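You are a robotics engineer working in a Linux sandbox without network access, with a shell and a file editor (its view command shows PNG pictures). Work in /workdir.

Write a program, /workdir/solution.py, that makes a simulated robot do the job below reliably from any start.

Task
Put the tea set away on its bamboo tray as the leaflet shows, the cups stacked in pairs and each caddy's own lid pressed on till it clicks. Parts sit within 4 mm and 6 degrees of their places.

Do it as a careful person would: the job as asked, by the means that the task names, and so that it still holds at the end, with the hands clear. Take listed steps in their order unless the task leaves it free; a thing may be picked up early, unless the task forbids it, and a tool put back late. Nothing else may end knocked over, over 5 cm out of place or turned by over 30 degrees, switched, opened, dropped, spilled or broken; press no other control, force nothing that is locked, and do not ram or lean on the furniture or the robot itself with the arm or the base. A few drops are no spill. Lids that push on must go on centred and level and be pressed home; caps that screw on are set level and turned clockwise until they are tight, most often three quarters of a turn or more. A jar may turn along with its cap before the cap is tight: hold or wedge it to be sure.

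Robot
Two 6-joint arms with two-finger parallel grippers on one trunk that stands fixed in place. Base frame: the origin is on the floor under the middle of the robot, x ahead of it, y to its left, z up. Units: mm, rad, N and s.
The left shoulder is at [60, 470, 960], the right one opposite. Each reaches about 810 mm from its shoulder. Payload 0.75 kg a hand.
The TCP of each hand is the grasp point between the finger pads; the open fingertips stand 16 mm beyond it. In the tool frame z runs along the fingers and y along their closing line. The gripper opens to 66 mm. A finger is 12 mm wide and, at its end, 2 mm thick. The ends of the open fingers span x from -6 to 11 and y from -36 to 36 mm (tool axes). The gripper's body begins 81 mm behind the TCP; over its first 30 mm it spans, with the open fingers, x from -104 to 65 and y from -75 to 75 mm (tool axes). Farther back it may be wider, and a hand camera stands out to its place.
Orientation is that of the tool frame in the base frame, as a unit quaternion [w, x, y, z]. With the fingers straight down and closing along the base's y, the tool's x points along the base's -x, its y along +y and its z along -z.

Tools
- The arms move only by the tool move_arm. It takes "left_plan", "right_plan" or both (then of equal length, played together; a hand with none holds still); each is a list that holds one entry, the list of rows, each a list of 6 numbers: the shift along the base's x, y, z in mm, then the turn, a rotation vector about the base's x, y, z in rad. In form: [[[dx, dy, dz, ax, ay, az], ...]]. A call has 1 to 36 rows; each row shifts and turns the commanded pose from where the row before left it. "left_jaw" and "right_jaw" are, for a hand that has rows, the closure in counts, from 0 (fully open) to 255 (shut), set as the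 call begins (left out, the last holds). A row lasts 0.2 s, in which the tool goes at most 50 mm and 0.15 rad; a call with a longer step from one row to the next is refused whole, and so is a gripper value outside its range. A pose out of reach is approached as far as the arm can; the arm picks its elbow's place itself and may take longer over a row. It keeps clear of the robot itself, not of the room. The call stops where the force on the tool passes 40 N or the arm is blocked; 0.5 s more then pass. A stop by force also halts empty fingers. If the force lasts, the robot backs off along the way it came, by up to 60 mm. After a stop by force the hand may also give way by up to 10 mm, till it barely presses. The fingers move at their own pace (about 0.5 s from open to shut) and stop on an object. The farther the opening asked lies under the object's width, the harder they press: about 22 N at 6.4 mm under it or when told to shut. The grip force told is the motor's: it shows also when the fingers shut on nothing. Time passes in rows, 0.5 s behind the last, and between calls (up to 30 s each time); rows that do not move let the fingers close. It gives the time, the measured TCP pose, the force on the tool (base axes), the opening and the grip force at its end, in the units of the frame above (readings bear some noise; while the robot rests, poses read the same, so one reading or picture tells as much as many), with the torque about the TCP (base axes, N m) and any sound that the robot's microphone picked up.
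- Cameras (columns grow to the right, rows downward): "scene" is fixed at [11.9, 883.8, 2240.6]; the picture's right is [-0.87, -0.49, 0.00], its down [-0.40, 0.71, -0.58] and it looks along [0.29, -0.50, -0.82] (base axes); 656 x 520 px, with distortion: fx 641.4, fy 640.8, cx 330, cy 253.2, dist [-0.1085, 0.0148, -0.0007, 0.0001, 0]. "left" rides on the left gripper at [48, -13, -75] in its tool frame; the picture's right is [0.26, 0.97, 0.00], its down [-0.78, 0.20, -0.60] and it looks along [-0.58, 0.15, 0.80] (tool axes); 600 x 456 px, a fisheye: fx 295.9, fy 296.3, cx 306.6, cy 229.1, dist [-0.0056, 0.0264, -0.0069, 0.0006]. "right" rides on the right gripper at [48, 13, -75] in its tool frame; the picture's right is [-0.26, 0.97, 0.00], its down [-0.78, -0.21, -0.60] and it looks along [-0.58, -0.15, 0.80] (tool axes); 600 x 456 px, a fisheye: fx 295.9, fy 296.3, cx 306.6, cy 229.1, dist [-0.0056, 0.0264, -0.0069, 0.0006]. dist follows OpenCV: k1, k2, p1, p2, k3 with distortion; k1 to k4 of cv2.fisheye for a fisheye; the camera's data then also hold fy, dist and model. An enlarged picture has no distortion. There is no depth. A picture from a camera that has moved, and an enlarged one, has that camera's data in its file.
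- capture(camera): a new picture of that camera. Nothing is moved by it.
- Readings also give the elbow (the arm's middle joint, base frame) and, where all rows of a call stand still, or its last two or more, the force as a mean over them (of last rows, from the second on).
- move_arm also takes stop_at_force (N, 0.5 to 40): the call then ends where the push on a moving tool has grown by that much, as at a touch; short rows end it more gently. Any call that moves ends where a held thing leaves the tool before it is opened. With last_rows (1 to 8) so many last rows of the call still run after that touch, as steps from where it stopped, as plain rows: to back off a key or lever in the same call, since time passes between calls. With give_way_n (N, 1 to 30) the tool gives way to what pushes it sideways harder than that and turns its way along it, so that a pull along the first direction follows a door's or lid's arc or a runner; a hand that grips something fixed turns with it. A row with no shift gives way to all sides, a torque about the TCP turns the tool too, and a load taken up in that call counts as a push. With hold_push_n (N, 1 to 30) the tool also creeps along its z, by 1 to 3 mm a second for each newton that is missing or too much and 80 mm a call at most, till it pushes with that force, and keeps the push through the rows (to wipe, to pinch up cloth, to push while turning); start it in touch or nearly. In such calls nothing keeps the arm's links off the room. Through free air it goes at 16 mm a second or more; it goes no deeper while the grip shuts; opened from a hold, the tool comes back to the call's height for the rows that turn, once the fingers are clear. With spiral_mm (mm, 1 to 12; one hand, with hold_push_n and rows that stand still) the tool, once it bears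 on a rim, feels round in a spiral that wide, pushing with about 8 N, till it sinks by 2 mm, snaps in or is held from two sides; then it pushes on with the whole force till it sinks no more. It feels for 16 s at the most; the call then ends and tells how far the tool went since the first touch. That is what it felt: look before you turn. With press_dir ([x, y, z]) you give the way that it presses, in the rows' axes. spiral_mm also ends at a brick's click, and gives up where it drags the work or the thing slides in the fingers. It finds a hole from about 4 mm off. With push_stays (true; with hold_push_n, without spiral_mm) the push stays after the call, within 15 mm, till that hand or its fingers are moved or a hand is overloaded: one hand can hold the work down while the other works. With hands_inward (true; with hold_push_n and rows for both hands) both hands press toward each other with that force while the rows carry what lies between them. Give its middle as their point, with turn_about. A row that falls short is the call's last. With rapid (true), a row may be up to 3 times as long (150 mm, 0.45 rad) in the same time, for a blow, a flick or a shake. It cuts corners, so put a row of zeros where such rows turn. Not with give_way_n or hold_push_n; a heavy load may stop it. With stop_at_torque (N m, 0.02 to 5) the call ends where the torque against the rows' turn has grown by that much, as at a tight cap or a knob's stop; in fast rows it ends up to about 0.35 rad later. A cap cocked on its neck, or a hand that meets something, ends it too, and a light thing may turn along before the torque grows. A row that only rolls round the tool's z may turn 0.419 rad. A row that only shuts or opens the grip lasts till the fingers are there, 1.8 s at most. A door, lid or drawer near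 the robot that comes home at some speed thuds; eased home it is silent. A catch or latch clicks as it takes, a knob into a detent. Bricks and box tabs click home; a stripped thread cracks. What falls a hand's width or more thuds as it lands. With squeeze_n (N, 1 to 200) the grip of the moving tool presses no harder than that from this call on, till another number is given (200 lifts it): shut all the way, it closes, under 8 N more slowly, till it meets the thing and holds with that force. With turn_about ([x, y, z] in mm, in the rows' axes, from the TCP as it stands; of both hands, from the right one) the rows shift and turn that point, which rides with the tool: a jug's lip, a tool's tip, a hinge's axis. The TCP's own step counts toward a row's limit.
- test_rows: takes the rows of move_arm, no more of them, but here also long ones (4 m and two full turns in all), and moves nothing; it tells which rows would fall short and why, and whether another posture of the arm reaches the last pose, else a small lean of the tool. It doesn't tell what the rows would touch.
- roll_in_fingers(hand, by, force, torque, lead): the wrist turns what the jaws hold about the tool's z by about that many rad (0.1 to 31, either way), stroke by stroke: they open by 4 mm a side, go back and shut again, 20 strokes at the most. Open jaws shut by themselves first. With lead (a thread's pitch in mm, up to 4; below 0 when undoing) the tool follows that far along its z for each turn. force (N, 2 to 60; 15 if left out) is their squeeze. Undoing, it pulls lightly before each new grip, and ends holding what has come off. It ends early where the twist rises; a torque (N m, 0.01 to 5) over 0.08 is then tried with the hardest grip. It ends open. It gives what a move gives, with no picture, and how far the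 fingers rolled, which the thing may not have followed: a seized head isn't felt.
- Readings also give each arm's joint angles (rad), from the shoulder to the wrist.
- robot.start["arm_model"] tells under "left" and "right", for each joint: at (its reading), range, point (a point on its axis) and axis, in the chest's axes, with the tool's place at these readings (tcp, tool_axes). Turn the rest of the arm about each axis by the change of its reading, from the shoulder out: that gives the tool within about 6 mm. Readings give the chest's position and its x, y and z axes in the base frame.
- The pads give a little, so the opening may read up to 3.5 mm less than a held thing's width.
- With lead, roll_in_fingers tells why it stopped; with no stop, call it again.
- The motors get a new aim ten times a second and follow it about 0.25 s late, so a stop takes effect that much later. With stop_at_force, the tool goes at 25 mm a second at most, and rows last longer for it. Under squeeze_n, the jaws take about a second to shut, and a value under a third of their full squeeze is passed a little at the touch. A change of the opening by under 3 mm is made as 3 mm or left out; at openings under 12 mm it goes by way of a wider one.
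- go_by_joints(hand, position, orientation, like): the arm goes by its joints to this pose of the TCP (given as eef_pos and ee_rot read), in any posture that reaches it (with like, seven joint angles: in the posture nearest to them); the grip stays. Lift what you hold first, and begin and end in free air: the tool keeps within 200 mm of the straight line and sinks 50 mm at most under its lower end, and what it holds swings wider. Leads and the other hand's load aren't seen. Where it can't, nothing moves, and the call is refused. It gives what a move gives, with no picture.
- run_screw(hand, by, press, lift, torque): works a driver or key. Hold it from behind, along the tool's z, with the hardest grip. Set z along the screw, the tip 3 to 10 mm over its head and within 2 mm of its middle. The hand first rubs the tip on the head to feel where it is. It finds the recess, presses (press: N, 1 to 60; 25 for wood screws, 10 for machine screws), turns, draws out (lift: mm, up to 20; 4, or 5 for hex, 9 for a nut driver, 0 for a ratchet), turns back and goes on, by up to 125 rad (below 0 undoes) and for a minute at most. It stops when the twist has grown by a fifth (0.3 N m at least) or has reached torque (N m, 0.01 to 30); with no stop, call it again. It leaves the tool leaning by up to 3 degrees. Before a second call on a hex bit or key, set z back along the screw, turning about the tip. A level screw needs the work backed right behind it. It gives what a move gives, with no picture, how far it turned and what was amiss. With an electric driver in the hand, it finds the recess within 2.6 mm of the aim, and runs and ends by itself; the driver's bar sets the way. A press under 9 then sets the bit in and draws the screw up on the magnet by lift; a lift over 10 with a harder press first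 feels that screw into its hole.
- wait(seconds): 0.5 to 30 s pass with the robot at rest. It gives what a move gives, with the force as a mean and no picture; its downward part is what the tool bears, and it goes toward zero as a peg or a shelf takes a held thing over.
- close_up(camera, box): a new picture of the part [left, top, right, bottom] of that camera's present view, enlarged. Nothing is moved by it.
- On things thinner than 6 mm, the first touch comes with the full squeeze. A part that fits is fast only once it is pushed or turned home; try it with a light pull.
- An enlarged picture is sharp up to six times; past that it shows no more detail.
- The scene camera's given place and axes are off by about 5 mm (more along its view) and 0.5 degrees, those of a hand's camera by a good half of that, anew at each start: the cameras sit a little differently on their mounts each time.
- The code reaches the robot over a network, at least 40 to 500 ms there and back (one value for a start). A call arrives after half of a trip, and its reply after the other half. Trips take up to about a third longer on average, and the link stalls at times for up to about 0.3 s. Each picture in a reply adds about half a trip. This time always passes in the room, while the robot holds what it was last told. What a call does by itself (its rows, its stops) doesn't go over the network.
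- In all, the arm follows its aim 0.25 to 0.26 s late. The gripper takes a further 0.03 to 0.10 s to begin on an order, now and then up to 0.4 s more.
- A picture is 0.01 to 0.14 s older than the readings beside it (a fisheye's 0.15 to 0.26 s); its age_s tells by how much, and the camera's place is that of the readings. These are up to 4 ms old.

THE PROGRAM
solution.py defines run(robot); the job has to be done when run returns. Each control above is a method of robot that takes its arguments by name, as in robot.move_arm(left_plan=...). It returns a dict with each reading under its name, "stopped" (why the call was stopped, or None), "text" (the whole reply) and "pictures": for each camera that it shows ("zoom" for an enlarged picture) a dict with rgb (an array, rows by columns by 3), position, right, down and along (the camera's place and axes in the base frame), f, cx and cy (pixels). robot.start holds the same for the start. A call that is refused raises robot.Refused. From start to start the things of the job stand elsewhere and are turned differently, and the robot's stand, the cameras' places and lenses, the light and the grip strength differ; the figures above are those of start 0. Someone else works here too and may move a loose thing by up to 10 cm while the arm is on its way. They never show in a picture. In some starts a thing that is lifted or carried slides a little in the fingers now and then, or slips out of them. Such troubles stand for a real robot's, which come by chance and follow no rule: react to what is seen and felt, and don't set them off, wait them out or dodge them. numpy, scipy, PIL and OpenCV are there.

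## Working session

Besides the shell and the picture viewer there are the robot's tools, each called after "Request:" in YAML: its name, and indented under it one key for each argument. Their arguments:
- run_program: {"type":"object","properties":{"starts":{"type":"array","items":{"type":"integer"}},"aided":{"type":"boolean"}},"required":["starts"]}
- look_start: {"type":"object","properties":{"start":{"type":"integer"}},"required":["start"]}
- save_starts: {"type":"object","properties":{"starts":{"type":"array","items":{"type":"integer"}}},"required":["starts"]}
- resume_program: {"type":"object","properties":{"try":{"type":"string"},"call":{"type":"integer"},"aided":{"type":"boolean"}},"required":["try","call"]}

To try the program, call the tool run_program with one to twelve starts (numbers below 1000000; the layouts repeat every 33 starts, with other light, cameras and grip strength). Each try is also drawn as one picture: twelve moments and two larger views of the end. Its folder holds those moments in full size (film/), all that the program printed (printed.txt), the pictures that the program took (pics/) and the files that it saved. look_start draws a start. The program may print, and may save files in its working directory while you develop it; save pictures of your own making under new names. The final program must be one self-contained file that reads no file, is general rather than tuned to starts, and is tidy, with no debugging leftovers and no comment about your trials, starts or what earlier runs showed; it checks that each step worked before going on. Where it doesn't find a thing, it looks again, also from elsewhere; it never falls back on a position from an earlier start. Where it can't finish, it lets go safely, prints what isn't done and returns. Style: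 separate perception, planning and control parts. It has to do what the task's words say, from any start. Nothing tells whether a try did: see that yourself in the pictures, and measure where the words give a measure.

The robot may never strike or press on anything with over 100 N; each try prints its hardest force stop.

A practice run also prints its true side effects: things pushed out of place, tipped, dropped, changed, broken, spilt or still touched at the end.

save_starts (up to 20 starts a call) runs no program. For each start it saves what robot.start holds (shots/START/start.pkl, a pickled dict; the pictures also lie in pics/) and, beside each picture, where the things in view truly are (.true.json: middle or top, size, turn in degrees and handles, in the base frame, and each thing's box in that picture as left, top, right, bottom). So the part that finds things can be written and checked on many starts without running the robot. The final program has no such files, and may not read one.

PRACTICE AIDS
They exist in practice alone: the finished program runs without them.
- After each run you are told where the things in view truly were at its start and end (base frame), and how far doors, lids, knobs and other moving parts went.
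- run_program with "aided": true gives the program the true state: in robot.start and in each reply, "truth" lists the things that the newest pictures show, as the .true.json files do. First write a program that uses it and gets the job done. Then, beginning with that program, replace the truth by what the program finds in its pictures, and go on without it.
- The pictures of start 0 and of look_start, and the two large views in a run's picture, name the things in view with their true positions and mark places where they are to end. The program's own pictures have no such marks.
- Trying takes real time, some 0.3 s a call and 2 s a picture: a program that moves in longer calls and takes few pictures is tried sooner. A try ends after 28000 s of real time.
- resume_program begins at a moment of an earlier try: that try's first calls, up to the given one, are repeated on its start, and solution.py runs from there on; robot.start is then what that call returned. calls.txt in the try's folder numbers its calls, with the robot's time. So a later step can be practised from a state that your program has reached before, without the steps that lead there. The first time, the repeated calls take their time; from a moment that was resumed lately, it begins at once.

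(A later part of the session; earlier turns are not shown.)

```bash
cd /workdir && cat src/50_task.py
```

```text
class GivenUp(Exception):
    """The job cannot go on."""


class Mishap(Exception):
    """Something is not where or how it should be."""


MOST_MISHAPS = 16
PRESS_FORCES = (6, 10, 14, 18, 22, 26, 30, 34)
FINGER_STANDOFF = 4.0   # how far the fingertip stays from a wall that the finger pulls on, less what the arm gives
OUTWARD_DRIFT = 0.3     # how far the soft arm strays from its shoulder while it lowers a part
STRANGE = 500           # so many square mm of something unknown beside a part or a free spot call for a new look


class Job:
    """Looks, plans and moves in turn; after a mishap it takes stock and goes on from what it finds."""

    def __init__(self, robot):
        self.arms = {hand: Arm(robot, hand) for hand in HANDS}
        self.models = {hand: arm.model for hand, arm in self.arms.items()}
        self.calibration = Calibration(self.models)
        self.random = np.random.default_rng(0)
        self.world = World()
        self.doubted = set()    # the parts for whose sake stock has been taken again

    # Getting about

    def travel(self, arm, end, **options):
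        """Moves the hand, and the part that it holds, over everything to a pose."""
        balls = np.vstack([hand_balls(arm.hand, WIDEST), *([part_balls(arm.load)] if arm.load else [])])
        obstacles = Obstacles([]) if self.world.tray is None else self.world.obstacles()
        arm.move(plan_route(arm.model, arm.tool, end, balls, obstacles), 35 if arm.load else 45, **options)

    def park(self, arm):
        if np.linalg.norm(arm.parked_pose()[:3, 3] - arm.tool[:3, 3]) > 40:
            self.travel(arm, arm.parked_pose(), opening=WIDEST)

    def take(self, hand):
        """The arm of this hand, with the other one out of its way."""
        self.park(self.arms[HANDS[hand == "left"]])
        return self.arms[hand]

    # Taking stock

    def sight_tray(self, picture):
        """Adds the picture to the calibration if it shows the tray well."""
        calibration, hand = self.calibration, picture.model.hand
        if hand in [sighting[0] for sighting in calibration.sightings]:
            doubt = 2 * calibration.doubt(hand, picture.q) + spread(2, 0.6 * DEG)
            fit = fit_pose(picture, [Body(TRAY, calibration.tray)], [], doubt)
        else:
            fit = find_tray(picture, self.world)
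        if fit.support > 0.72 and fit.count > 200:
            calibration.add(picture, fit)
            picture.place()
            return True
        return False

    def calibrate(self, hand):
        """Looks over one side of the table and calibrates that arm on the tray. Returns the pictures."""
        arm, pictures, sightings = self.take(hand), [], 0
        for random in (None, self.random, self.random):
            for tool in lookouts(hand, random) if not sightings else ():
                arm.move([tool], 45)
                pictures.append(arm.look())
                sightings += self.sight_tray(pictures[-1])
        if not sightings:
            raise GivenUp("the tray was not found")
        for _ in range(7):
            tool = telling_view(self.calibration, pictures[-1], self.random)
            if tool is not None:
                arm.move([tool], 45)
                pictures.append(arm.look())
                self.sight_tray(pictures[-1])
        return pictures

    def look_around(self, everywhere):
        """Pictures of the tray from both hands, and of the whole table if asked."""
        pictures = []
        for hand in sorted(HANDS, key=lambda hand: -self.arms[hand].tool[0, 3]):
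            arm = self.take(hand)
            for tool in tray_views(arm.model, self.world, self.random) + lookouts(hand, self.random) * everywhere:
                self.travel(arm, tool, opening=WIDEST)
                pictures.append(arm.look())
        return pictures

    def review_tray(self, everywhere):
        """Finds the tray and what is seated on it anew. Returns the pictures."""
        world = self.world
        for _ in range(3):
            pictures = self.look_around(everywhere)
            aligned = align_on_tray(pictures, world)
            if len(aligned) > 1:
                review_seats(aligned, world)
                return pictures
            fits = [find_tray(picture, world) for picture in pictures]
            fit = max(fits, key=lambda fit: fit.support * (fit.count > 200))
            if fit.support > 0.42:
                world.tray = levelled(fit.pose)
        raise GivenUp("the tray was not found again")

    def identify(self, place, pictures):
        """Looks at a place from close by and notes the missing part that lies there, if any."""
        world = self.world
        world.taken = [Body(STRANGER, make_pose(place - 30 * UP))]
        for hand in sorted(HANDS, key=lambda hand: -self.arms[hand].tool[0, 3]):
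            for tool in close_views(self.models[hand], place, world.obstacles(), self.random):
                self.travel(self.take(hand), tool, opening=WIDEST)
                pictures.append(self.arms[hand].look())
        shapes, world.taken = dict.fromkeys(PARTS[name] for name in world.missing()), []
        candidates = [find_stray(pictures, shape, place, world.bodies()) for shape in shapes]
        body, evidence, _ = max(candidates, key=lambda candidate: candidate[1])
        note("stray", pictures, [body], world.bodies(), place.round(), middle_of(body).round(), body.pose[:3, 2].round(2), evidence, _)
        if evidence > 70:
            world.enter(body)

    def find_strays(self, pictures, before):
        """Searches for the parts that no longer stand where they stood before; they may have fallen anywhere."""
        world = self.world
        moved = [body for body in world.loose.values() if not any(
            old.shape is body.shape and np.linalg.norm(old.position - body.position) < 8 for old in before)]
        world.loose = {name: body for name, body in world.loose.items() if body not in moved}
        if not world.missing():
            return
        shapes = [PARTS[name] for name in world.missing()]
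        seats = [Body(PARTS[name], world.tray @ world.seat(name)) for name in world.open_seats()]
        likely = [body for body in before + seats if body.shape in shapes]
        odd = odd_places(pictures, world.bodies(), world.first_clutter)
        for place in [*map(middle_of, moved), *odd, *map(middle_of, likely)]:
            explained = any(np.linalg.norm(middle_of(body) - place) <= 30 for body in world.loose.values())
            if world.missing() and not explained:
                self.identify(place, pictures)

    def take_stock(self):
        """Finds the tray, the loose parts and the clutter, and looks again from elsewhere while parts are missing."""
        world, before = self.world, [body for body in self.world.loose.values() if stands(body)]
        if world.tray is None:
            pictures = [picture for hand in HANDS[::-1] for picture in self.calibrate(hand)]
            for picture in pictures:
                picture.place()
            world.tray = world.first_tray = self.calibration.tray
        else:
            pictures = self.review_tray(everywhere=True)
        for again in (True, True, False):
            wanted = [name for name in PARTS if name not in world.seated]
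            world.loose, world.taken = find_parts(pictures, wanted, world.on_tray()), []
            world.clutter = Clutter(pictures, world.bodies())
            if world.first_clutter:
                self.find_strays(pictures, before)
                world.clutter = Clutter(pictures, world.bodies())
            note("stock", pictures, world.bodies(), world.missing())
            if not world.missing() or not again:
                break
            pictures += self.review_tray(everywhere=True)
        world.first_clutter = world.first_clutter or world.clutter
        world.clicked -= set(world.loose)

    # Looking closely

    def locate(self, arm, body, doubt):
        """The loose part as a new picture shows it."""
        picture, others = arm.look(), self.world.bodies(body.name)
        fit = fit_loose(picture, body, others, doubt)
        found = body.at(levelled(fit.pose, fit.pose[2, 3])) if stands(body) else out_of_table(body.at(fit.pose))
        strange = strange_area(picture, found.position, 70, [found, *others], self.world.clutter)
        note("locate", picture, [body.at(fit.pose)], others, fit, difference(found.pose, body.pose), strange)
        confirmed = body.name in self.doubted
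        if fit.support < (0.33 if stands(body) and not confirmed else 0.22):
            self.doubted.add(body.name)
            raise Mishap(f"the {body.name} is not where it was")
        if strange > STRANGE and not confirmed:
            self.doubted.add(body.name)
            raise Mishap(f"something new stands beside the {body.name}")
        return found

    def check_load(self, arm, picture):
        """Measures how the held part sits in the fingers. Returns by how much it has moved there."""
        if not arm.holds():
            raise Mishap(f"the {arm.load.name} is not in the fingers")
        load, fit = arm.load, fit_held(picture, arm.load, self.world.bodies())
        note("in hand", picture, [load.at(fit.pose)], self.world.bodies(), fit, difference(fit.pose, picture.tool @ load.pose))
        if fit.support < (0.28 if tilt_of(fit.pose) < 30 * DEG else 0.2):
            raise Mishap(f"the {load.name} has shifted in the fingers")
        arm.load = load.at(inverse(picture.tool) @ fit.pose)
        return np.linalg.norm(difference(arm.load.pose, load.pose) * [1, 1, 1, 20, 20, 20])

    def check_tray(self, arm, picture):
        """The tray's pose as this picture has it."""
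        world = self.world
        others = [*world.loose.values(), *([arm.load.moved(picture.tool)] if arm.load else [])]
        doubt = 2 * self.calibration.doubt(arm.hand, picture.q) + spread((1.5, 1.5, 0.3), (0.001, 0.001, 0.01))
        fit = fit_pose(picture, world.on_tray(), others, doubt)
        note("tray", picture, world.on_tray(fit.pose), others, fit, difference(fit.pose, world.tray))
        if fit.support < 0.3:
            raise Mishap("the tray is not where it was")
        world.tray = levelled(fit.pose)
        return fit.pose

    def check_base(self, arm, picture, tray, name):
        """Measures where the mouth of a seated part is; it has some play in its seat."""
        world = self.world
        others = [body for body in world.on_tray(tray) if body.name != name] + [arm.load.moved(picture.tool)]
        poses = world.seated[name], make_pose(world.seat(name)[:3, 3], world.seated[name][:3, :3])
        fit = fit_either(picture, [(Body(PARTS[name], tray @ pose), standing(1)) for pose in poses], others)
        note("base", picture, [Body(PARTS[name], fit.pose, name)], others, fit, difference(inverse(tray) @ fit.pose, poses[0])[:3].round(1))
        if fit.support > 0.35 and fit.count > 40:
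            world.settle(name, inverse(tray) @ fit.pose)

    def check_seat(self, arm, name):
        """Whether a new picture shows the part in its seat. Its place is noted either way."""
        world, picture = self.world, arm.look()
        tray, seat = self.check_tray(arm, picture), world.seat(name)
        others = [body for body in world.on_tray(tray) if body.name != name]
        fit = fit_seated(picture, Body(PARTS[name], tray @ world.seated.pop(name), name), others)
        found = inverse(tray) @ fit.pose
        note("seated", picture, [Body(PARTS[name], fit.pose, name)], others, fit, difference(found, seat), tilt_of(found) / DEG)
        if fit.support < 0.33:
            raise Mishap(f"the {name} does not show in its seat")
        if name in world.clicked or sits_right(name, found, seat):
            world.settle(name, found)
        else:
            world.loose[name] = Body(PARTS[name], fit.pose, name)
        return name in world.seated

    # Handling

    def pick(self, name, transfer):
        """Grasps a part and lifts it. Returns whether it is held as the transfer was planned."""
        arm, planned, shape = self.take(transfer.hand), self.world.loose[name], transfer.shape

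        def grasp(body, height):
            return backed(body.pose @ transfer.grasp, height)

        view = viewing_pose(arm.model, planned, grasp(planned, 0), self.world.obstacles())
        self.travel(arm, view, opening=shape.grip[2])
        self.world.loose[name] = body = self.locate(arm, planned, 5)
        change = difference(body.pose, planned.pose)
        if np.hypot(*change[:2]) > 8 or np.linalg.norm(change[3:]) > 8 * DEG:
            return False
        over = top_of(body) - apply(grasp(body, 0), FINGERTIP)[2] + 8
        if abs(lean_of(arm.tool) - lean_of(grasp(body, 0))) > 15 * DEG:
            self.travel(arm, grasp(body, over + 15))
        arm.move([grasp(body, over)], 15)
        arm.settle(grasp(body, over), aside=1.2, height=3)
        body = self.locate(arm, body, 2)
        arm.move([grasp(body, 2)], 8)
        arm.settle(grasp(body, 0), aside=1.0, height=1.0)
        note("grasp", arm, difference(arm.tool, grasp(body, 0)))
        arm.grip(Body(shape, body.pose, name))
        note("closed", arm.opening, arm.reply[arm.hand + "_grasp_force"])
        del self.world.loose[name]
        if not arm.holds():
            raise Mishap(f"the fingers did not close on the {name}")
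        arm.rise(25 if body.position[2] < TABLE_Z + 5 else 40)
        if self.check_load(arm, arm.look()) > 7:
            self.set_aside(arm)
        return arm.load is not None

    def lower(self, arm, goal, allowed):
        """Lowers the held part to the goal, bearing down lightly if it stays short by more than is allowed."""
        arm.move([lifted(arm.tool_for(goal), -0.5)], 5, free=False)
        note("lowered", arm, difference(arm.held.pose, goal))
        for force in (2, 4, 6):
            if difference(arm.held.pose, goal)[2] > allowed:
                arm.bear_down(force, apply(arm.tool, arm.load.position), arm.q)
                note("borne", arm, force, difference(arm.held.pose, goal))
        arm.relax()

    def let_go(self, arm):
        """Opens the fingers and lifts them clear of the part, to where the camera sees it."""
        body, arm.load = arm.held, None
        arm.set_opening(body.shape.grip[1] + RELEASE)
        arm.rise(max(top_of(body) - apply(arm.tool, FINGERTIP)[2], 0) + 25)
        if not -25 * DEG < lean_of(arm.tool) < 27 * DEG:
            self.world.taken.append(body)
            self.travel(arm, viewing_pose(arm.model, body, arm.tool, self.world.obstacles()))
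            self.world.taken.remove(body)

    def put_down(self, arm, goal, careful=True):
        """Sets the held part on the table. Returns False if the spot turns out not to be free."""
        world = self.world
        if np.linalg.norm(difference(goal, arm.held.pose) * [1, 1, 0, 60, 60, 60]) > 15:
            self.travel(arm, lifted(arm.tool_for(goal), 65))
            picture = arm.look()
            known = [arm.load.moved(picture.tool), *world.bodies()]
            strange = strange_area(picture, middle_of(arm.load.at(goal)), 50, known, world.clutter)
            note("spot", picture, known[:1], known[1:], strange)
            if strange > STRANGE and len(world.taken) < 3:
                world.taken.append(Body(STRANGER, levelled(goal)))
                return False
            if careful:
                self.check_load(arm, picture)
        arm.move([lifted(arm.tool_for(goal), 12)], 12)
        if careful:
            self.check_load(arm, arm.look())
        self.lower(arm, lifted(goal, -0.5), 2.5)
        pose = arm.held.pose
        body = Body(PARTS[arm.load.name], levelled(pose) if tilt_of(goal) < LID_TILT + DEG else pose, arm.load.name)
        self.let_go(arm)
        if careful:
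            world.loose[body.name] = self.locate(arm, body, 2 if tilt_of(goal) < DEG else 5)
        return True

    def set_aside(self, arm, careful=True):
        """Sets the held part down on the nearest free spot."""
        while arm.load:
            goal = plan_set_down(arm.model, arm.load, arm.tool, self.world.obstacles())
            note("aside", arm.load.name, None if goal is None else goal[:3, 3].round())
            if goal is None:
                raise GivenUp(f"there is no room to set the {arm.load.name} down")
            self.put_down(arm, goal, careful)

    def aim(self, arm, turn):
        """The pose at which the held part belongs, from a picture that shows it together with its seat."""
        world, picture, name = self.world, arm.look(), arm.load.name
        self.check_load(arm, picture)
        tray = self.check_tray(arm, picture)
        if SEATS[name].base:
            self.check_base(arm, picture, tray, SEATS[name].base)
        else:
            tray = fit_recess(picture, name, tray, [*world.on_tray(tray)[1:], arm.load.moved(picture.tool)])
        goal = tray @ world.seat(name) @ turn
        tool, balls = arm.tool_for(goal), hand_balls(arm.hand, PARTS[name].grip[1])
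        note("aim", arm.model.leeway(tool), room(Obstacles(world.on_tray(tray)), tool, balls))
        if arm.model.leeway(tool) < -0.04 or room(Obstacles(world.on_tray(tray)), tool, balls) < -3.5:
            raise Mishap(f"the {name} has shifted too far to reach its seat")
        return goal

    def is_home(self, arm, goal):
        """Whether a new picture shows the held part level and all the way down; it may have swung in the fingers."""
        self.check_load(arm, arm.look())
        pose = arm.held.pose
        note("home", difference(pose, goal), tilt_of(pose) / DEG)
        seat = SEATS[arm.load.name]
        return tilt_of(pose) < 4.5 * DEG and difference(pose, goal)[2] < max(4.5, seat.depth / 4) + seat.pressed

    def insert(self, arm, turn):
        """Lowers the held part into its seat; where it meets the rim or sticks, lifts it and aims anew."""
        name, seat = arm.load.name, SEATS[arm.load.name]
        for attempt in range(10):
            goal = self.aim(arm, turn)
            aside = (attempt > 3) * np.array([np.cos(2.4 * attempt), np.sin(2.4 * attempt), 0])
            inward = about_z(bearing(arm.hand, goal[:3, 3])) @ [-OUTWARD_DRIFT, 0, 0]
            mouth = make_pose(aside + inward + seat.depth * UP) @ goal
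            gap = 3 if attempt else 12
            arm.move([lifted(arm.tool_for(mouth), gap + 1)], 6)
            arm.settle(lifted(mouth, gap), arm.load.pose, 0.5 if attempt else 1.0, 1.5 if attempt else 2.5)
            miss = difference(arm.held.pose, lifted(mouth, gap))
            note("hover", arm, miss)
            if miss[2] > 5:
                raise Mishap(f"something is in the way of the {name}")
            if attempt:
                arm.move([lifted(arm.tool_for(mouth), -6)], 3, free=False)
                miss = difference(arm.held.pose, mouth)
                note("entered", arm, miss)
                if miss[2] < -2.5:
                    self.lower(arm, goal, 2.5 + seat.pressed)
                    if self.is_home(arm, goal):
                        return
                arm.move([lifted(arm.tool, 14 - difference(arm.held.pose, mouth)[2])], 5, free=False)
        raise Mishap(f"the {name} does not go into its seat")

    def put_in(self, arm, goal):
        """Sets the held part in its seat and checks that it sits there."""
        name, seat = arm.load.name, SEATS[arm.load.name]
        yaw = 0 if seat.shape.directed else yaw_of(goal) - yaw_of(self.world.tray @ self.world.seat(name))
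        turn = upright(0, 0, 0, yaw)
        self.travel(arm, lifted(arm.tool_for(goal), seat.depth + 30))
        arm.heard = ""
        self.insert(arm, turn)
        self.let_go(arm)
        self.world.seated[name] = self.world.seat(name) @ turn
        if seat.pressed and "snap" in arm.heard:
            self.world.clicked.add(name)
        self.check_seat(arm, name)

    def press(self, name):
        """Presses on the middle of a lid with the shut fingertips, harder and harder, till it clicks."""
        world = self.world
        hand, tool = pressing_pose(self.models, apply(world.tray @ world.seated[name], UP * PARTS[name].height))
        if hand is None:
            raise GivenUp(f"no hand can press the {name}")
        arm, tip = self.take(hand), make_pose(FINGERTIP)
        self.travel(arm, lifted(tool, 30), opening=50)
        if not self.check_seat(arm, name):
            return
        top = apply(self.check_tray(arm, arm.look()) @ world.seated[name], UP * PARTS[name].height)
        touch = make_pose(top, tool[:3, :3])
        arm.move([lifted(touch @ inverse(tip), 9)], 5, opening=0)
        arm.settle(lifted(touch, 8), tip, 1.0)
        arm.move([lifted(touch @ inverse(tip), -2)], 3, free=False)
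        rest, point, arm.heard = arm.q, apply(arm.tool, FINGERTIP), ""
        for force in PRESS_FORCES:
            arm.bear_down(force, point, rest)
            gone = apply(arm.tool, FINGERTIP) - top
            note("press", arm, force, gone.round(1), arm.reply[hand + "_wrist_force"])
            if "snap" in arm.heard or np.hypot(*gone[:2]) > 8:
                break
        if "snap" in arm.heard:
            world.clicked.add(name)
        arm.relax()
        arm.rise(35)
        arm.set_opening(50)
        self.check_seat(arm, name)

    def pull_tray(self, hand, length):
        """Draws the tray toward a shoulder with the shut fingertips in one of its recesses."""
        world, arm, tip = self.world, self.take(hand), make_pose(FINGERTIP)
        _, tool = pressing_pose({hand: arm.model}, pull_on(world.tray, hand)[0])
        if tool is None:
            return
        self.travel(arm, lifted(tool, 65), opening=WIDEST)
        middle, radius, way = pull_on(self.check_tray(arm, arm.look()), hand)

        def fingertip(along, up=0):
            return make_pose(middle + along * way + up * UP, tool[:3, :3])

        arm.move([fingertip(0, 30) @ inverse(tip)], 15, opening=0)
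        arm.move([fingertip(0, 2) @ inverse(tip)], 6)
        arm.settle(fingertip(0), tip, 1.5, 1.5)
        arm.move([fingertip(radius - FINGER_STANDOFF + length) @ inverse(tip)], 4, free=False)
        note("pulled", arm, difference(arm.tool @ tip, fingertip(radius - FINGER_STANDOFF + length)), arm.reply[hand + "_wrist_force"])
        arm.move([fingertip(length + 5) @ inverse(tip)], 6, free=False)
        arm.rise(50)
        world.tray = pulled(world.tray, hand, length)
        self.review_tray(everywhere=False)
        note("drawn", difference(world.tray, world.first_tray))

    # The job

    def carry_out(self, name, transfer):
        """Carries out a transfer; where none was found, clears a neighbour of the part away instead."""
        if transfer.hand is None:
            neighbour, transfer = plan_clearing(self.models, self.world, self.world.loose[name])
            if neighbour is None:
                raise GivenUp(f"no hand can bring the {name} to its place")
            name = neighbour
        note("plan", name, transfer)
        arm = self.arms[transfer.hand]
        if not self.pick(name, transfer):
            return
        if transfer.to_seat:
            self.put_in(arm, transfer.goal)
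        elif not self.put_down(arm, transfer.goal):
            self.set_aside(arm)

    def stand_up(self):
        """Stands the parts that have toppled or stick askew somewhere on the table, the highest first."""
        for _ in range(10):
            toppled = [body for body in self.world.loose.values() if not stands(body)]
            if not toppled:
                return
            body = max(toppled, key=top_of)
            self.carry_out(body.name, plan_righting(self.models, self.world, body))
        raise GivenUp("a toppled part could not be stood up")

    def make_room(self):
        """Moves the parts that no hand would get at once the tray fills up."""
        for _ in range(4):
            name, transfer = plan_rescue(self.models, self.world)
            if name is None:
                return
            self.carry_out(name, transfer)

    def put_away(self, name):
        world = self.world
        for _ in range(12):
            if name not in world.seated:
                if all(body.shape is not PARTS[name] for body in world.loose.values()):
                    raise GivenUp(f"the {name} was not found")
                self.carry_out(name, choose_transfer(self.models, world, name))
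            elif world.undone([name]):
                self.press(name)
            if not world.undone([name]):
                return
        raise GivenUp(f"the {name} could not be seated")

    def free_hands(self):
        """Sets down what is still held, opens the fingers and raises the hands."""
        for arm in self.arms.values():
            if arm.tool[2, 3] < TABLE_Z + 150 or arm.load:
                arm.relax()
                if arm.load and not arm.holds():
                    shape, arm.load = arm.load.shape, None
                    arm.set_opening(max(shape.grip[2], arm.opening))
                arm.rise(45)
                self.set_aside(arm, careful=False)

    def work(self):
        for mishaps in range(MOST_MISHAPS):
            try:
                if mishaps:
                    self.free_hands()
                self.take_stock()
                self.stand_up()
                for pull in plan_pulls(self.models, self.world):
                    self.pull_tray(*pull)
                self.make_room()
                for step in STEPS:
                    for name in step_order(self.models, self.world, self.world.undone(step)):
                        self.put_away(name)
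                self.review_tray(everywhere=False)
                if not self.world.undone():
                    return
            except (Mishap, Stopped) as trouble:
                print(f"Taking stock again: {trouble}")
                note("mishap", str(trouble))
        raise GivenUp("too much went wrong")

    def withdraw(self):
        """Leaves nothing in the fingers and takes both hands out of the way."""
        for _ in range(3):
            try:
                self.free_hands()
                for arm in self.arms.values():
                    self.park(arm)
                return
            except (Mishap, Stopped, GivenUp) as trouble:
                print(f"While withdrawing: {trouble}")


def run(robot):
    job = Job(robot)
    try:
        job.work()
    except Exception as reason:     # whatever it is, the hands still let go and the rest is told
        print(f"Giving up: {reason!r}")
        note("gave up", __import__("traceback").format_exc())
    job.withdraw()
    undone = job.world.undone()
    print(f"Not done: {', '.join(undone)}" if undone else "The tea set is put away.")
```

```bash
cd /workdir && cat src/00_head.py src/26_parts.py src/28_strays.py src/29_world.py
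```

```text
"""Puts the tea set away on its bamboo tray in the order of the leaflet.

Units are mm, rad, N and s. A pose is a 4 x 4 matrix. The file has four parts:
shapes, perception, planning and control.
"""
import copy
import functools
import itertools
from dataclasses import dataclass, replace

import cv2
import numpy as np
from scipy import ndimage
from scipy.spatial import ConvexHull
from scipy.spatial.transform import Rotation

TABLE_Z = 740.0
DEG = np.pi / 180
UP = np.array([0.0, 0.0, 1.0])


# ---------------------------------------------------------------- geometry

def unit(v):
    v = np.asarray(v, float)
    return v / np.maximum(np.linalg.norm(v, axis=-1, keepdims=True), 1e-12)


def wrap(angle):
    return (angle + np.pi) % (2 * np.pi) - np.pi


def rotation(vector):
    return Rotation.from_rotvec(vector).as_matrix()


def rotation_vector(matrix):
    return Rotation.from_matrix(matrix).as_rotvec()


def make_pose(position=(0, 0, 0), axes=None):
    pose = np.tile(np.eye(4), (*np.shape(position)[:-1], 1, 1))
    pose[..., :3, 3] = position
    if axes is not None:
        pose[..., :3, :3] = axes
    return pose


def upright(x, y, z, yaw=0.0):
    return make_pose((x, y, z), rotation(UP * yaw))


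def inverse(pose):
    return make_pose(-pose[:3, :3].T @ pose[:3, 3], pose[:3, :3].T)


def apply(pose, points):
    """The points moved by a pose, or by each of an array of poses."""
    shift = pose[:3, 3] if pose.ndim == 2 else pose[..., None, :3, 3]
    return np.asarray(points, float) @ np.swapaxes(pose[..., :3, :3], -1, -2) + shift


def nudged(pose, step):
    """The pose shifted by step[:3] and turned about its own origin by step[3:]."""
    return make_pose(pose[:3, 3] + step[:3], rotation(step[3:]) @ pose[:3, :3])


def lifted(pose, height):
    return make_pose(UP * height) @ pose


def difference(pose, other):
    """The step that nudges other onto pose."""
    return np.r_[pose[:3, 3] - other[:3, 3], rotation_vector(pose[:3, :3] @ other[:3, :3].T)]


def carried(lever):
    """The matrix that turns a pose step into the step of a pose carried along at this lever."""
    matrix = np.eye(6)
    matrix[:3, 3:] = np.cross(np.eye(3), lever).T
    return matrix


def turn_between(a, b):
    """The smallest rotation that takes direction a to direction b."""
    axis = np.cross(a, b)
    return rotation(unit(axis) * np.arctan2(np.linalg.norm(axis), np.dot(a, b)))


def yaw_of(pose):
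    return np.arctan2(pose[1, 0] - pose[0, 1], pose[0, 0] + pose[1, 1])


def tilt_of(pose):
    return np.arccos(np.clip(pose[2, 2], -1, 1))


def levelled(pose, z=TABLE_Z):
    """The pose set upright at this height."""
    return upright(*pose[:2, 3], z, yaw_of(pose))


def spread(shift, turn):
    """A covariance of pose steps from the standard deviations of shift and turn."""
    return np.diag(np.r_[np.broadcast_to(shift, 3), np.broadcast_to(turn, 3)] ** 2)


def rim_votes(pictures, grid, rim):
    """For each place, how well the pictures agree that a rim of this height and these radii stands over it."""
    window = Grid((-30, -30), (30.1, 30.1), grid.step)
    x, y = np.moveaxis(window.xy, -1, 0)
    ring = sum(np.exp(-((np.hypot(x, y) - radius) / 1.8) ** 2) for radius in rim[1:])
    ring, doubled = ring / ring.sum(), 2 * np.arctan2(y, x)
    along, across, weight = np.zeros((3, *grid.shape), np.float32)
    for picture in pictures:
        near = np.linalg.norm(grid.xy - picture.eye[:2], axis=-1) < 1.7 * (picture.eye[2] - TABLE_Z - rim[0])
        if not near.any():
            continue
        box = tuple(slice(index.min(), index.max() + 1) for index in np.nonzero(near))
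        colours, seen = picture.look_at(grid.at(TABLE_Z + rim[0])[box])
        seen &= near[box]
        dx, dy = (cv2.Sobel(colours, -1, *order, ksize=1) for order in ((0, 1), (1, 0)))
        scale = seen / ((dx ** 2 + dy ** 2).sum(-1) + 25 ** 2)
        along[box] += scale * (dx ** 2 - dy ** 2).sum(-1)
        across[box] += scale * (2 * dx * dy).sum(-1)
        weight[box] += seen
    votes = correlate(along, ring * np.cos(doubled)) + correlate(across, ring * np.sin(doubled))
    return votes / (correlate(weight, ring) + 0.5)


def peaks(votes, grid, count):
    tops = (votes >= cv2.dilate(votes, np.ones((9, 9)))) & (votes > 0.12)
    return grid.xy[tops][np.argsort(-votes[tops])[:count]]


def body_pixels(picture, body, others):
    """The colours seen and the colours expected at points spread over what shows of a body, and its share in view."""
    reach = body.shape.reach + body.shape.height / 2
    offsets = Grid((-reach, -reach), (reach, reach), reach / 14).at(0).reshape(-1, 3)
    middle = middle_of(body)
    rays = unit(middle + offsets @ turn_between(UP, unit(middle - picture.eye)).T - picture.eye)
    pixels = picture.project(picture.eye + rays)
    whole = trace([body], picture.eye, rays)[1] == 0
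    _, owner, _, expected = trace([body, *picture.fingers, *others], picture.eye, rays)
    shown = (owner == 0) & picture.shows(pixels)
    return sample(picture.blurred(0.7), pixels[shown]), expected[shown], shown.sum() / max(whole.sum(), 1)


def redness(colours):
    return (colours[:, 0] - colours[:, 1]) / (colours[:, 0] + colours[:, 1] + 20)


def wrong_colour(picture, body, others):
    """By how much the body's hue in the picture misses its own, allowing for glare: 0 to about 0.6."""
    seen, expected, _ = body_pixels(picture, body, others)
    expected = np.nan_to_num(expected, nan=100) if np.isnan(body.shape.solids[0][0].colours).all() else expected
    known = ~np.isnan(expected[:, 0])
    if known.sum() < 5:
        return 0.0
    found, own = np.median(redness(seen[known])), np.median(redness(expected[known]))
    low, high = sorted((0.5 * own, 1.2 * own))
    return max(low - 0.04 - found, found - high - 0.04, 0.0)


def best_pictures(pictures, body, others, count):
    """The pictures that show most of the body, large and from well above."""
    def worth(picture):
        sight = unit(picture.eye - body.position)
        return picture.pixels_per_mm(body.position) * sight[2] * picture.shows(picture.project(body.position + 20 * UP))

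    near = [picture for picture in sorted(pictures, key=worth, reverse=True)[:3 * count] if worth(picture) > 0.25]
    worths = [worth(picture) * body_pixels(picture, body, others)[2] ** 3 for picture in near]
    return [near[k] for k in np.argsort(worths)[::-1][:count] if worths[k] > 0.08]


def find_turn(pictures, body, others):
    """The body turned about its axis so that its handle, spout or lip lies where the pictures show it."""
    def score(turn):
        turned, total = body.at(body.pose @ upright(0, 0, 0, turn)), 0.0
        for picture in pictures:
            edges = visible_edges(picture, [turned], others, 2.5)
            edges = edges[np.hypot(*apply(inverse(turned.pose), edges.points)[:, :2].T) > body.shape.radius + 1.2]
            if len(edges):
                pixels, normals = edges.in_picture(picture)
                total += edge_scores(picture, edges, pixels[:, None], normals, 1.0).sum() / (len(edges) + 6)
        return total

    turn = max(np.arange(0, 360, 10) * DEG, key=score)
    return body.at(body.pose @ upright(0, 0, 0, max(turn + np.arange(-6, 7, 3) * DEG, key=score)))


def standing(shift, turn=1e-4):
    """The covariance of a thing that stands level at a known height."""
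    return spread((shift, shift, 0.3), (0.002, 0.002, turn))


def examine(pictures, body, others):
    """The body fitted to the best of the pictures, and how well they bear it out (up to 1)."""
    pictures, scores, places = best_pictures(pictures, body, others, 3), [], []
    if body.shape.directed and pictures:
        body = find_turn(pictures, body, others)
    for picture in pictures:
        fit = fit_pose(picture, [body], others, standing(2, 3 * DEG if body.shape.directed else 1e-4), wide=False)
        scores.append(fit.support - 1.5 * wrong_colour(picture, body.at(fit.pose), others))
        places.append(difference(fit.pose, body.pose) * [1, 1, 0, 0, 0, 1])
    if not pictures:
        return body, 0.0
    return body.at(nudged(body.pose, np.median(places, axis=0))), np.mean(scores)


def find_parts(pictures, names, known):
    """The named parts, standing on the table clear of the known bodies, as far as the pictures show them."""
    grid, trials = Grid(*WORKSPACE, 2.5), []
    free = Obstacles(known).clearance(grid.at(TABLE_Z + 5)) > 14
    votes = {rim: rim_votes(pictures, grid, rim) * free for rim in {PARTS[name].rim for name in names}}
    for shape in dict.fromkeys(PARTS[name] for name in names):
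        alike = sum(part.rim == shape.rim for part in PARTS.values())
        for x, y in peaks(votes[shape.rim], grid, alike + (1 if shape.directed else 3)):
            body, score = examine(pictures, Body(shape, upright(x, y, TABLE_Z)), known)
            trials.append((score + 0.7 * votes[shape.rim][grid.index(np.array([x, y]))], score, body))
    found = {}
    for _, score, body in sorted(trials, key=lambda trial: -trial[0]):
        name = next((name for name in names if name not in found and PARTS[name] is body.shape), None)
        apart = all(np.linalg.norm(body.position - other.position) > 38 for other in found.values())
        if name and apart and score > 0.4:
            found[name] = Body(body.shape, body.pose, name)
    return found
def odd_places(pictures, known, clutter):
    """The middles of lumps, largest first, that the pictures show and that are neither known nor in this clutter."""
    grid, parts = clutter.grid, [body for body in known if body.shape is not TRAY]
    points = np.stack([grid.at(TABLE_Z + level) for level in np.arange(8, 75, grid.step)])
    odd = views = 0
    for picture in pictures:
        colours, seen = picture.look_at(points, parts)
        over_tray = ~picture.look_at(points, known)[1]
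        seen &= np.linalg.norm(grid.xy - picture.eye[:2], axis=-1) < 1.7 * (picture.eye[2] - points[..., 2])
        seen[seen] = clutter.in_plain_view(picture.eye, points[seen])
        odd, views = odd + (seen & ~is_cloth(colours) & ~(over_tray & is_bamboo(colours))), views + seen
    unexplained = (clutter.inland > 0) & (Obstacles(known, clutter).clearance(points) > 0)
    solid = (odd > 0.65 * views) & (views >= 2) & unexplained
    bulk, places = ndimage.gaussian_filter(np.float32(solid), 2, mode="constant"), []
    while bulk.max() > 0.1 and len(places) < 5:
        distance = np.linalg.norm(points - points.reshape(-1, 3)[bulk.argmax()], axis=-1)
        places.append(points[solid & (distance < 36)].mean(0))
        bulk[distance < 50] = 0
    return places


def all_directions():
    """Axes whose z points every way, some 30 degrees apart."""
    return [about_z(heading) @ about_y(tilt) for tilt in np.arange(0, 181, 30) * DEG
            for heading in np.linspace(0, 2 * np.pi, max(1, round(12 * np.sin(tilt))), endpoint=False)]


def fit_across(pictures, body, others, covariance):
    """The body fitted to one picture after the other, the evidence that they give for it, and their mean support."""
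    for turning in (False, True) if body.shape.directed else (False,):
        if turning:
            body, covariance = find_turn(pictures, body, others), covariance + turn_doubt(body, 3 * DEG)
        for picture in pictures[::-1]:
            fit = fit_pose(picture, [body], others, covariance + spread(0.8, 0.006), wide=False)
            body, covariance = body.at(fit.pose), fit.covariance
    fits = [fit_pose(picture, [body], others, spread(1.2, 0.01), wide=False) for picture in pictures]
    supports = [fit.support - 1.5 * wrong_colour(picture, body, others) for picture, fit in zip(pictures, fits)]
    return body, sum((support - 0.3) * fit.count for support, fit in zip(supports, fits)), np.mean(supports or 0)


def find_stray(pictures, shape, middle, others):
    """As fit_across, for a part that lies in any way about this middle."""
    guesses = [Body(shape, make_pose(middle - axes[:, 2] * shape.height / 2, axes)) for axes in all_directions()]
    pictures, found = best_pictures(pictures, guesses[0], others, 5), [(guesses[0], 0, 0)]
    for first in range(min(len(pictures), 2)):
        fits = [fit_pose(pictures[first], [guess], others, spread(7, 0.2)) for guess in guesses]
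        for fit in sorted(fits, key=lambda fit: (0.3 - fit.support) * fit.count)[:6]:
            found.append(fit_across(pictures[first:] + pictures[:first], Body(shape, fit.pose), others, fit.covariance))
    return max(found, key=lambda result: result[1] * (1.2 if tilt_of(result[0].pose) < 20 * DEG else 1))
class World:
    """What is known of the table: the tray, the parts seated on it, the loose ones and the clutter."""

    def __init__(self, tray=None):
        self.tray, self.seated, self.loose, self.clutter = tray, {}, {}, None
        self.clicked = set()    # the lids that were heard to click
        self.taken = []         # spots on the cloth that turned out not to be free
        self.first_tray = self.first_clutter = None

    def undone(self, names=SEATS):
        return [name for name in names if name not in self.seated or SEATS[name].pressed and name not in self.clicked]

    def missing(self):
        return [name for name in PARTS if name not in self.seated and name not in self.loose]

    def open_seats(self):
        """The parts whose seats are empty and ready for them."""
        return [name for name, seat in SEATS.items() if name not in self.seated and seat.base in (None, *self.seated)]

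    def settle(self, name, pose):
        """Notes a part as seated, with its top as near to that of this pose on the tray as the seat's play allows."""
        seat, top = self.seat(name), UP * PARTS[name].height
        shift = (apply(pose, top) - apply(seat, top)) * [1, 1, 0]
        self.seated[name] = upright(*(seat[:3, 3] + unit(shift) * min(np.linalg.norm(shift), PLAY)), yaw_of(pose))

    def enter(self, body):
        """Notes a missing part that has turned up: in a seat that fits it, or loose."""
        on_tray = inverse(self.tray) @ body.pose
        names = [name for name in self.missing() if PARTS[name] is body.shape]
        for name in self.open_seats():
            if PARTS[name] is body.shape and sits_right(name, on_tray, self.seat(name)):
                self.swap_names(name, names[0])
                self.settle(name, on_tray)
                return
        pose = levelled(body.pose) if stands(body) else out_of_table(body).pose
        self.loose[names[0]] = Body(body.shape, pose, names[0])

    def on_tray(self, tray=None):
        """The tray and the parts seated on it."""
        tray = self.tray if tray is None else tray
        return [Body(TRAY, tray, "tray"), *(Body(PARTS[name], tray @ pose, name) for name, pose in self.seated.items())]

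    def bodies(self, without=None):
        return [body for body in [*self.on_tray(), *self.loose.values()] if body.name != without]

    def obstacles(self, without=None):
        return Obstacles(self.bodies(without) + self.taken, self.clutter)

    def seat(self, name):
        """The pose in the tray's frame at which a part belongs."""
        seat = SEATS[name]
        if seat.base is None:
            return upright(*RECESSES[name][:2], seat.rise, seat.yaw)
        return upright(*(self.seated[seat.base][:3, 3] + seat.rise * UP))

    def swap_names(self, name, other):
        """Lets two loose parts of one shape trade names; one of the two may be missing."""
        renamed = {name: other, other: name}
        bodies = [Body(body.shape, body.pose, renamed.get(body.name, body.name)) for body in self.loose.values()]
        self.loose = {body.name: body for body in bodies}

    def ahead(self, name):
        """The world with every other seat filled, up to the end of this part's step."""
        later = copy.copy(self)
        later.seated = dict(self.seated)
        for step in STEPS:
            later.seated.update({other: later.seat(other) for other in self.undone(step) if other != name})
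            if name in step:
                return later


def fit_either(picture, guesses, others):
    """The fit from the first of some guesses, each a body and its covariance, unless a later one is clearly better."""
    fits = [fit_pose(picture, [body], others, covariance) for body, covariance in guesses]
    enough = 0.7 * fits[0].count + 1    # a guess that is mostly hidden proves little
    return max(fits, key=lambda fit: fit.support * min(fit.count / enough, 1) + 0.07 * (fit is fits[0]))


def turn_doubt(body, angle):
    """The covariance of a turn about the body's own axis, if that shows."""
    axis = np.r_[0, 0, 0, body.pose[:3, 2]]
    return np.outer(axis, axis) * angle ** 2 * body.shape.directed


def about_face(body):
    return body.at(body.pose @ upright(0, 0, 0, np.pi))


def fit_loose(picture, body, others, doubt):
    """The fit of a part that stands about where it was last seen."""
    covariance = spread((doubt, doubt, 1.5), 0.01 if stands(body) else 0.05) + turn_doubt(body, 3 * DEG)
    guesses = [body]
    if body.shape.directed and stands(body) and doubt > 3:
        turned = find_turn([picture], body.at(fit_pose(picture, [body], others, covariance).pose), others)
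        guesses = sorted([turned, about_face(turned)], key=lambda guess: abs(difference(guess.pose, body.pose)[5]))
    return fit_either(picture, [(guess, covariance) for guess in guesses], others)


def fit_held(picture, load, others):
    """The fit of a part in the fingers; it may have slid down or swung about their closing line."""
    body = load.moved(picture.tool)
    frame = carried(body.position - apply(picture.tool, PINCH)) @ np.kron(np.eye(2), picture.tool[:3, :3])
    snug, slack = (frame @ covariance @ frame.T + turn_doubt(body, 2 * DEG) for covariance in
                   (spread((2, 1.2, 2), (0.02, 0.05, 0.02)), spread((4, 1.2, 4), (0.02, 0.2, 0.02))))
    slid = [(body.at(lifted(body.pose, -slide)), slack) for slide in (0, 8, 16, 24)]
    return fit_either(picture, [(body, snug), *slid, *[(about_face(body), snug)] * body.shape.directed], others)


def fit_seated(picture, body, others):
    """The fit of a part in its seat; it may be wedged there or stand on the rim."""
    snug, slack = (covariance + turn_doubt(body, 4 * DEG) for covariance in (spread(1.5, 0.02), spread(4, 0.15)))
    return fit_either(picture, [(body, snug), *((body.at(lifted(body.pose, rise)), slack) for rise in (3, 12))], others)


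def fit_recess(picture, name, tray, others):
    """The tray's pose, shifted so that the mouth of one recess lies best on the picture."""
    x, y, radius = RECESSES[name]
    edges = visible_edges(picture, [Body(TRAY, tray)], others, 2.5).moved(inverse(tray))
    edges = edges[(np.hypot(*(edges.points[:, :2] - (x, y)).T) < radius + 2) & (edges.points[:, 2] > TRAY_TOP - 3)]
    if len(edges) < 20:
        return tray
    fit = refine(picture, edges, tray, tray, np.linalg.inv(spread((0.7, 0.7, 0.01), 1e-4)), (3, 2))
    return fit.pose if fit.support > 0.5 else tray


def sits_right(name, pose, seat, share=0.8):
    """Whether a part at this pose is in its seat, to within this share of what is allowed."""
    miss = difference(pose, seat) / share
    return (np.hypot(*miss[:2]) < 4.2 and miss[2] < 4 + SEATS[name].pressed and tilt_of(pose) < share * 5.7 * DEG
            and (not PARTS[name].directed or abs(miss[5]) < 5.2 * DEG))


def align_on_tray(pictures, world):
    """Updates the tray's place. Returns the pictures that show it well, each put where it agrees with that place."""
    middle, doubt = world.tray[:3, 3], spread((5, 5, 2), (0.006, 0.006, 0.03))
    fits = {picture: fit_pose(picture, world.on_tray(), [], doubt) for picture in pictures
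            if picture.shows(picture.project(middle)) and picture.pixels_per_mm(middle) > 0.85}
    note("align", [(round(fit.support, 2), fit.count) for fit in fits.values()])
    fits = {picture: fit for picture, fit in fits.items() if fit.support > 0.42 and fit.count > 300}
    if fits:
        world.tray = levelled(max(fits.values(), key=lambda fit: fit.support * fit.count).pose)
    for picture, fit in fits.items():
        picture.place(world.tray @ inverse(fit.pose) @ picture.pose)
    return list(fits)


def review_seats(pictures, world):
    """Takes what aligned pictures no longer show in its seat off the list, from the top of each stack."""
    for name in reversed(list(world.seated)):
        if all(SEATS[other].base != name for other in world.seated):
            body = Body(PARTS[name], world.tray @ world.seated[name])
            others = [other for other in world.on_tray() if other.name != name]
            body, _, support = fit_across(best_pictures(pictures, body, others, 3), body, others, spread(1.5, 0.04))
            note("review", name, True, support, difference(inverse(world.tray) @ body.pose, world.seat(name)), tilt_of(body.pose) / DEG)
            if support < 0.3 or not sits_right(name, inverse(world.tray) @ body.pose, world.seat(name), 1):
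                del world.seated[name]
```

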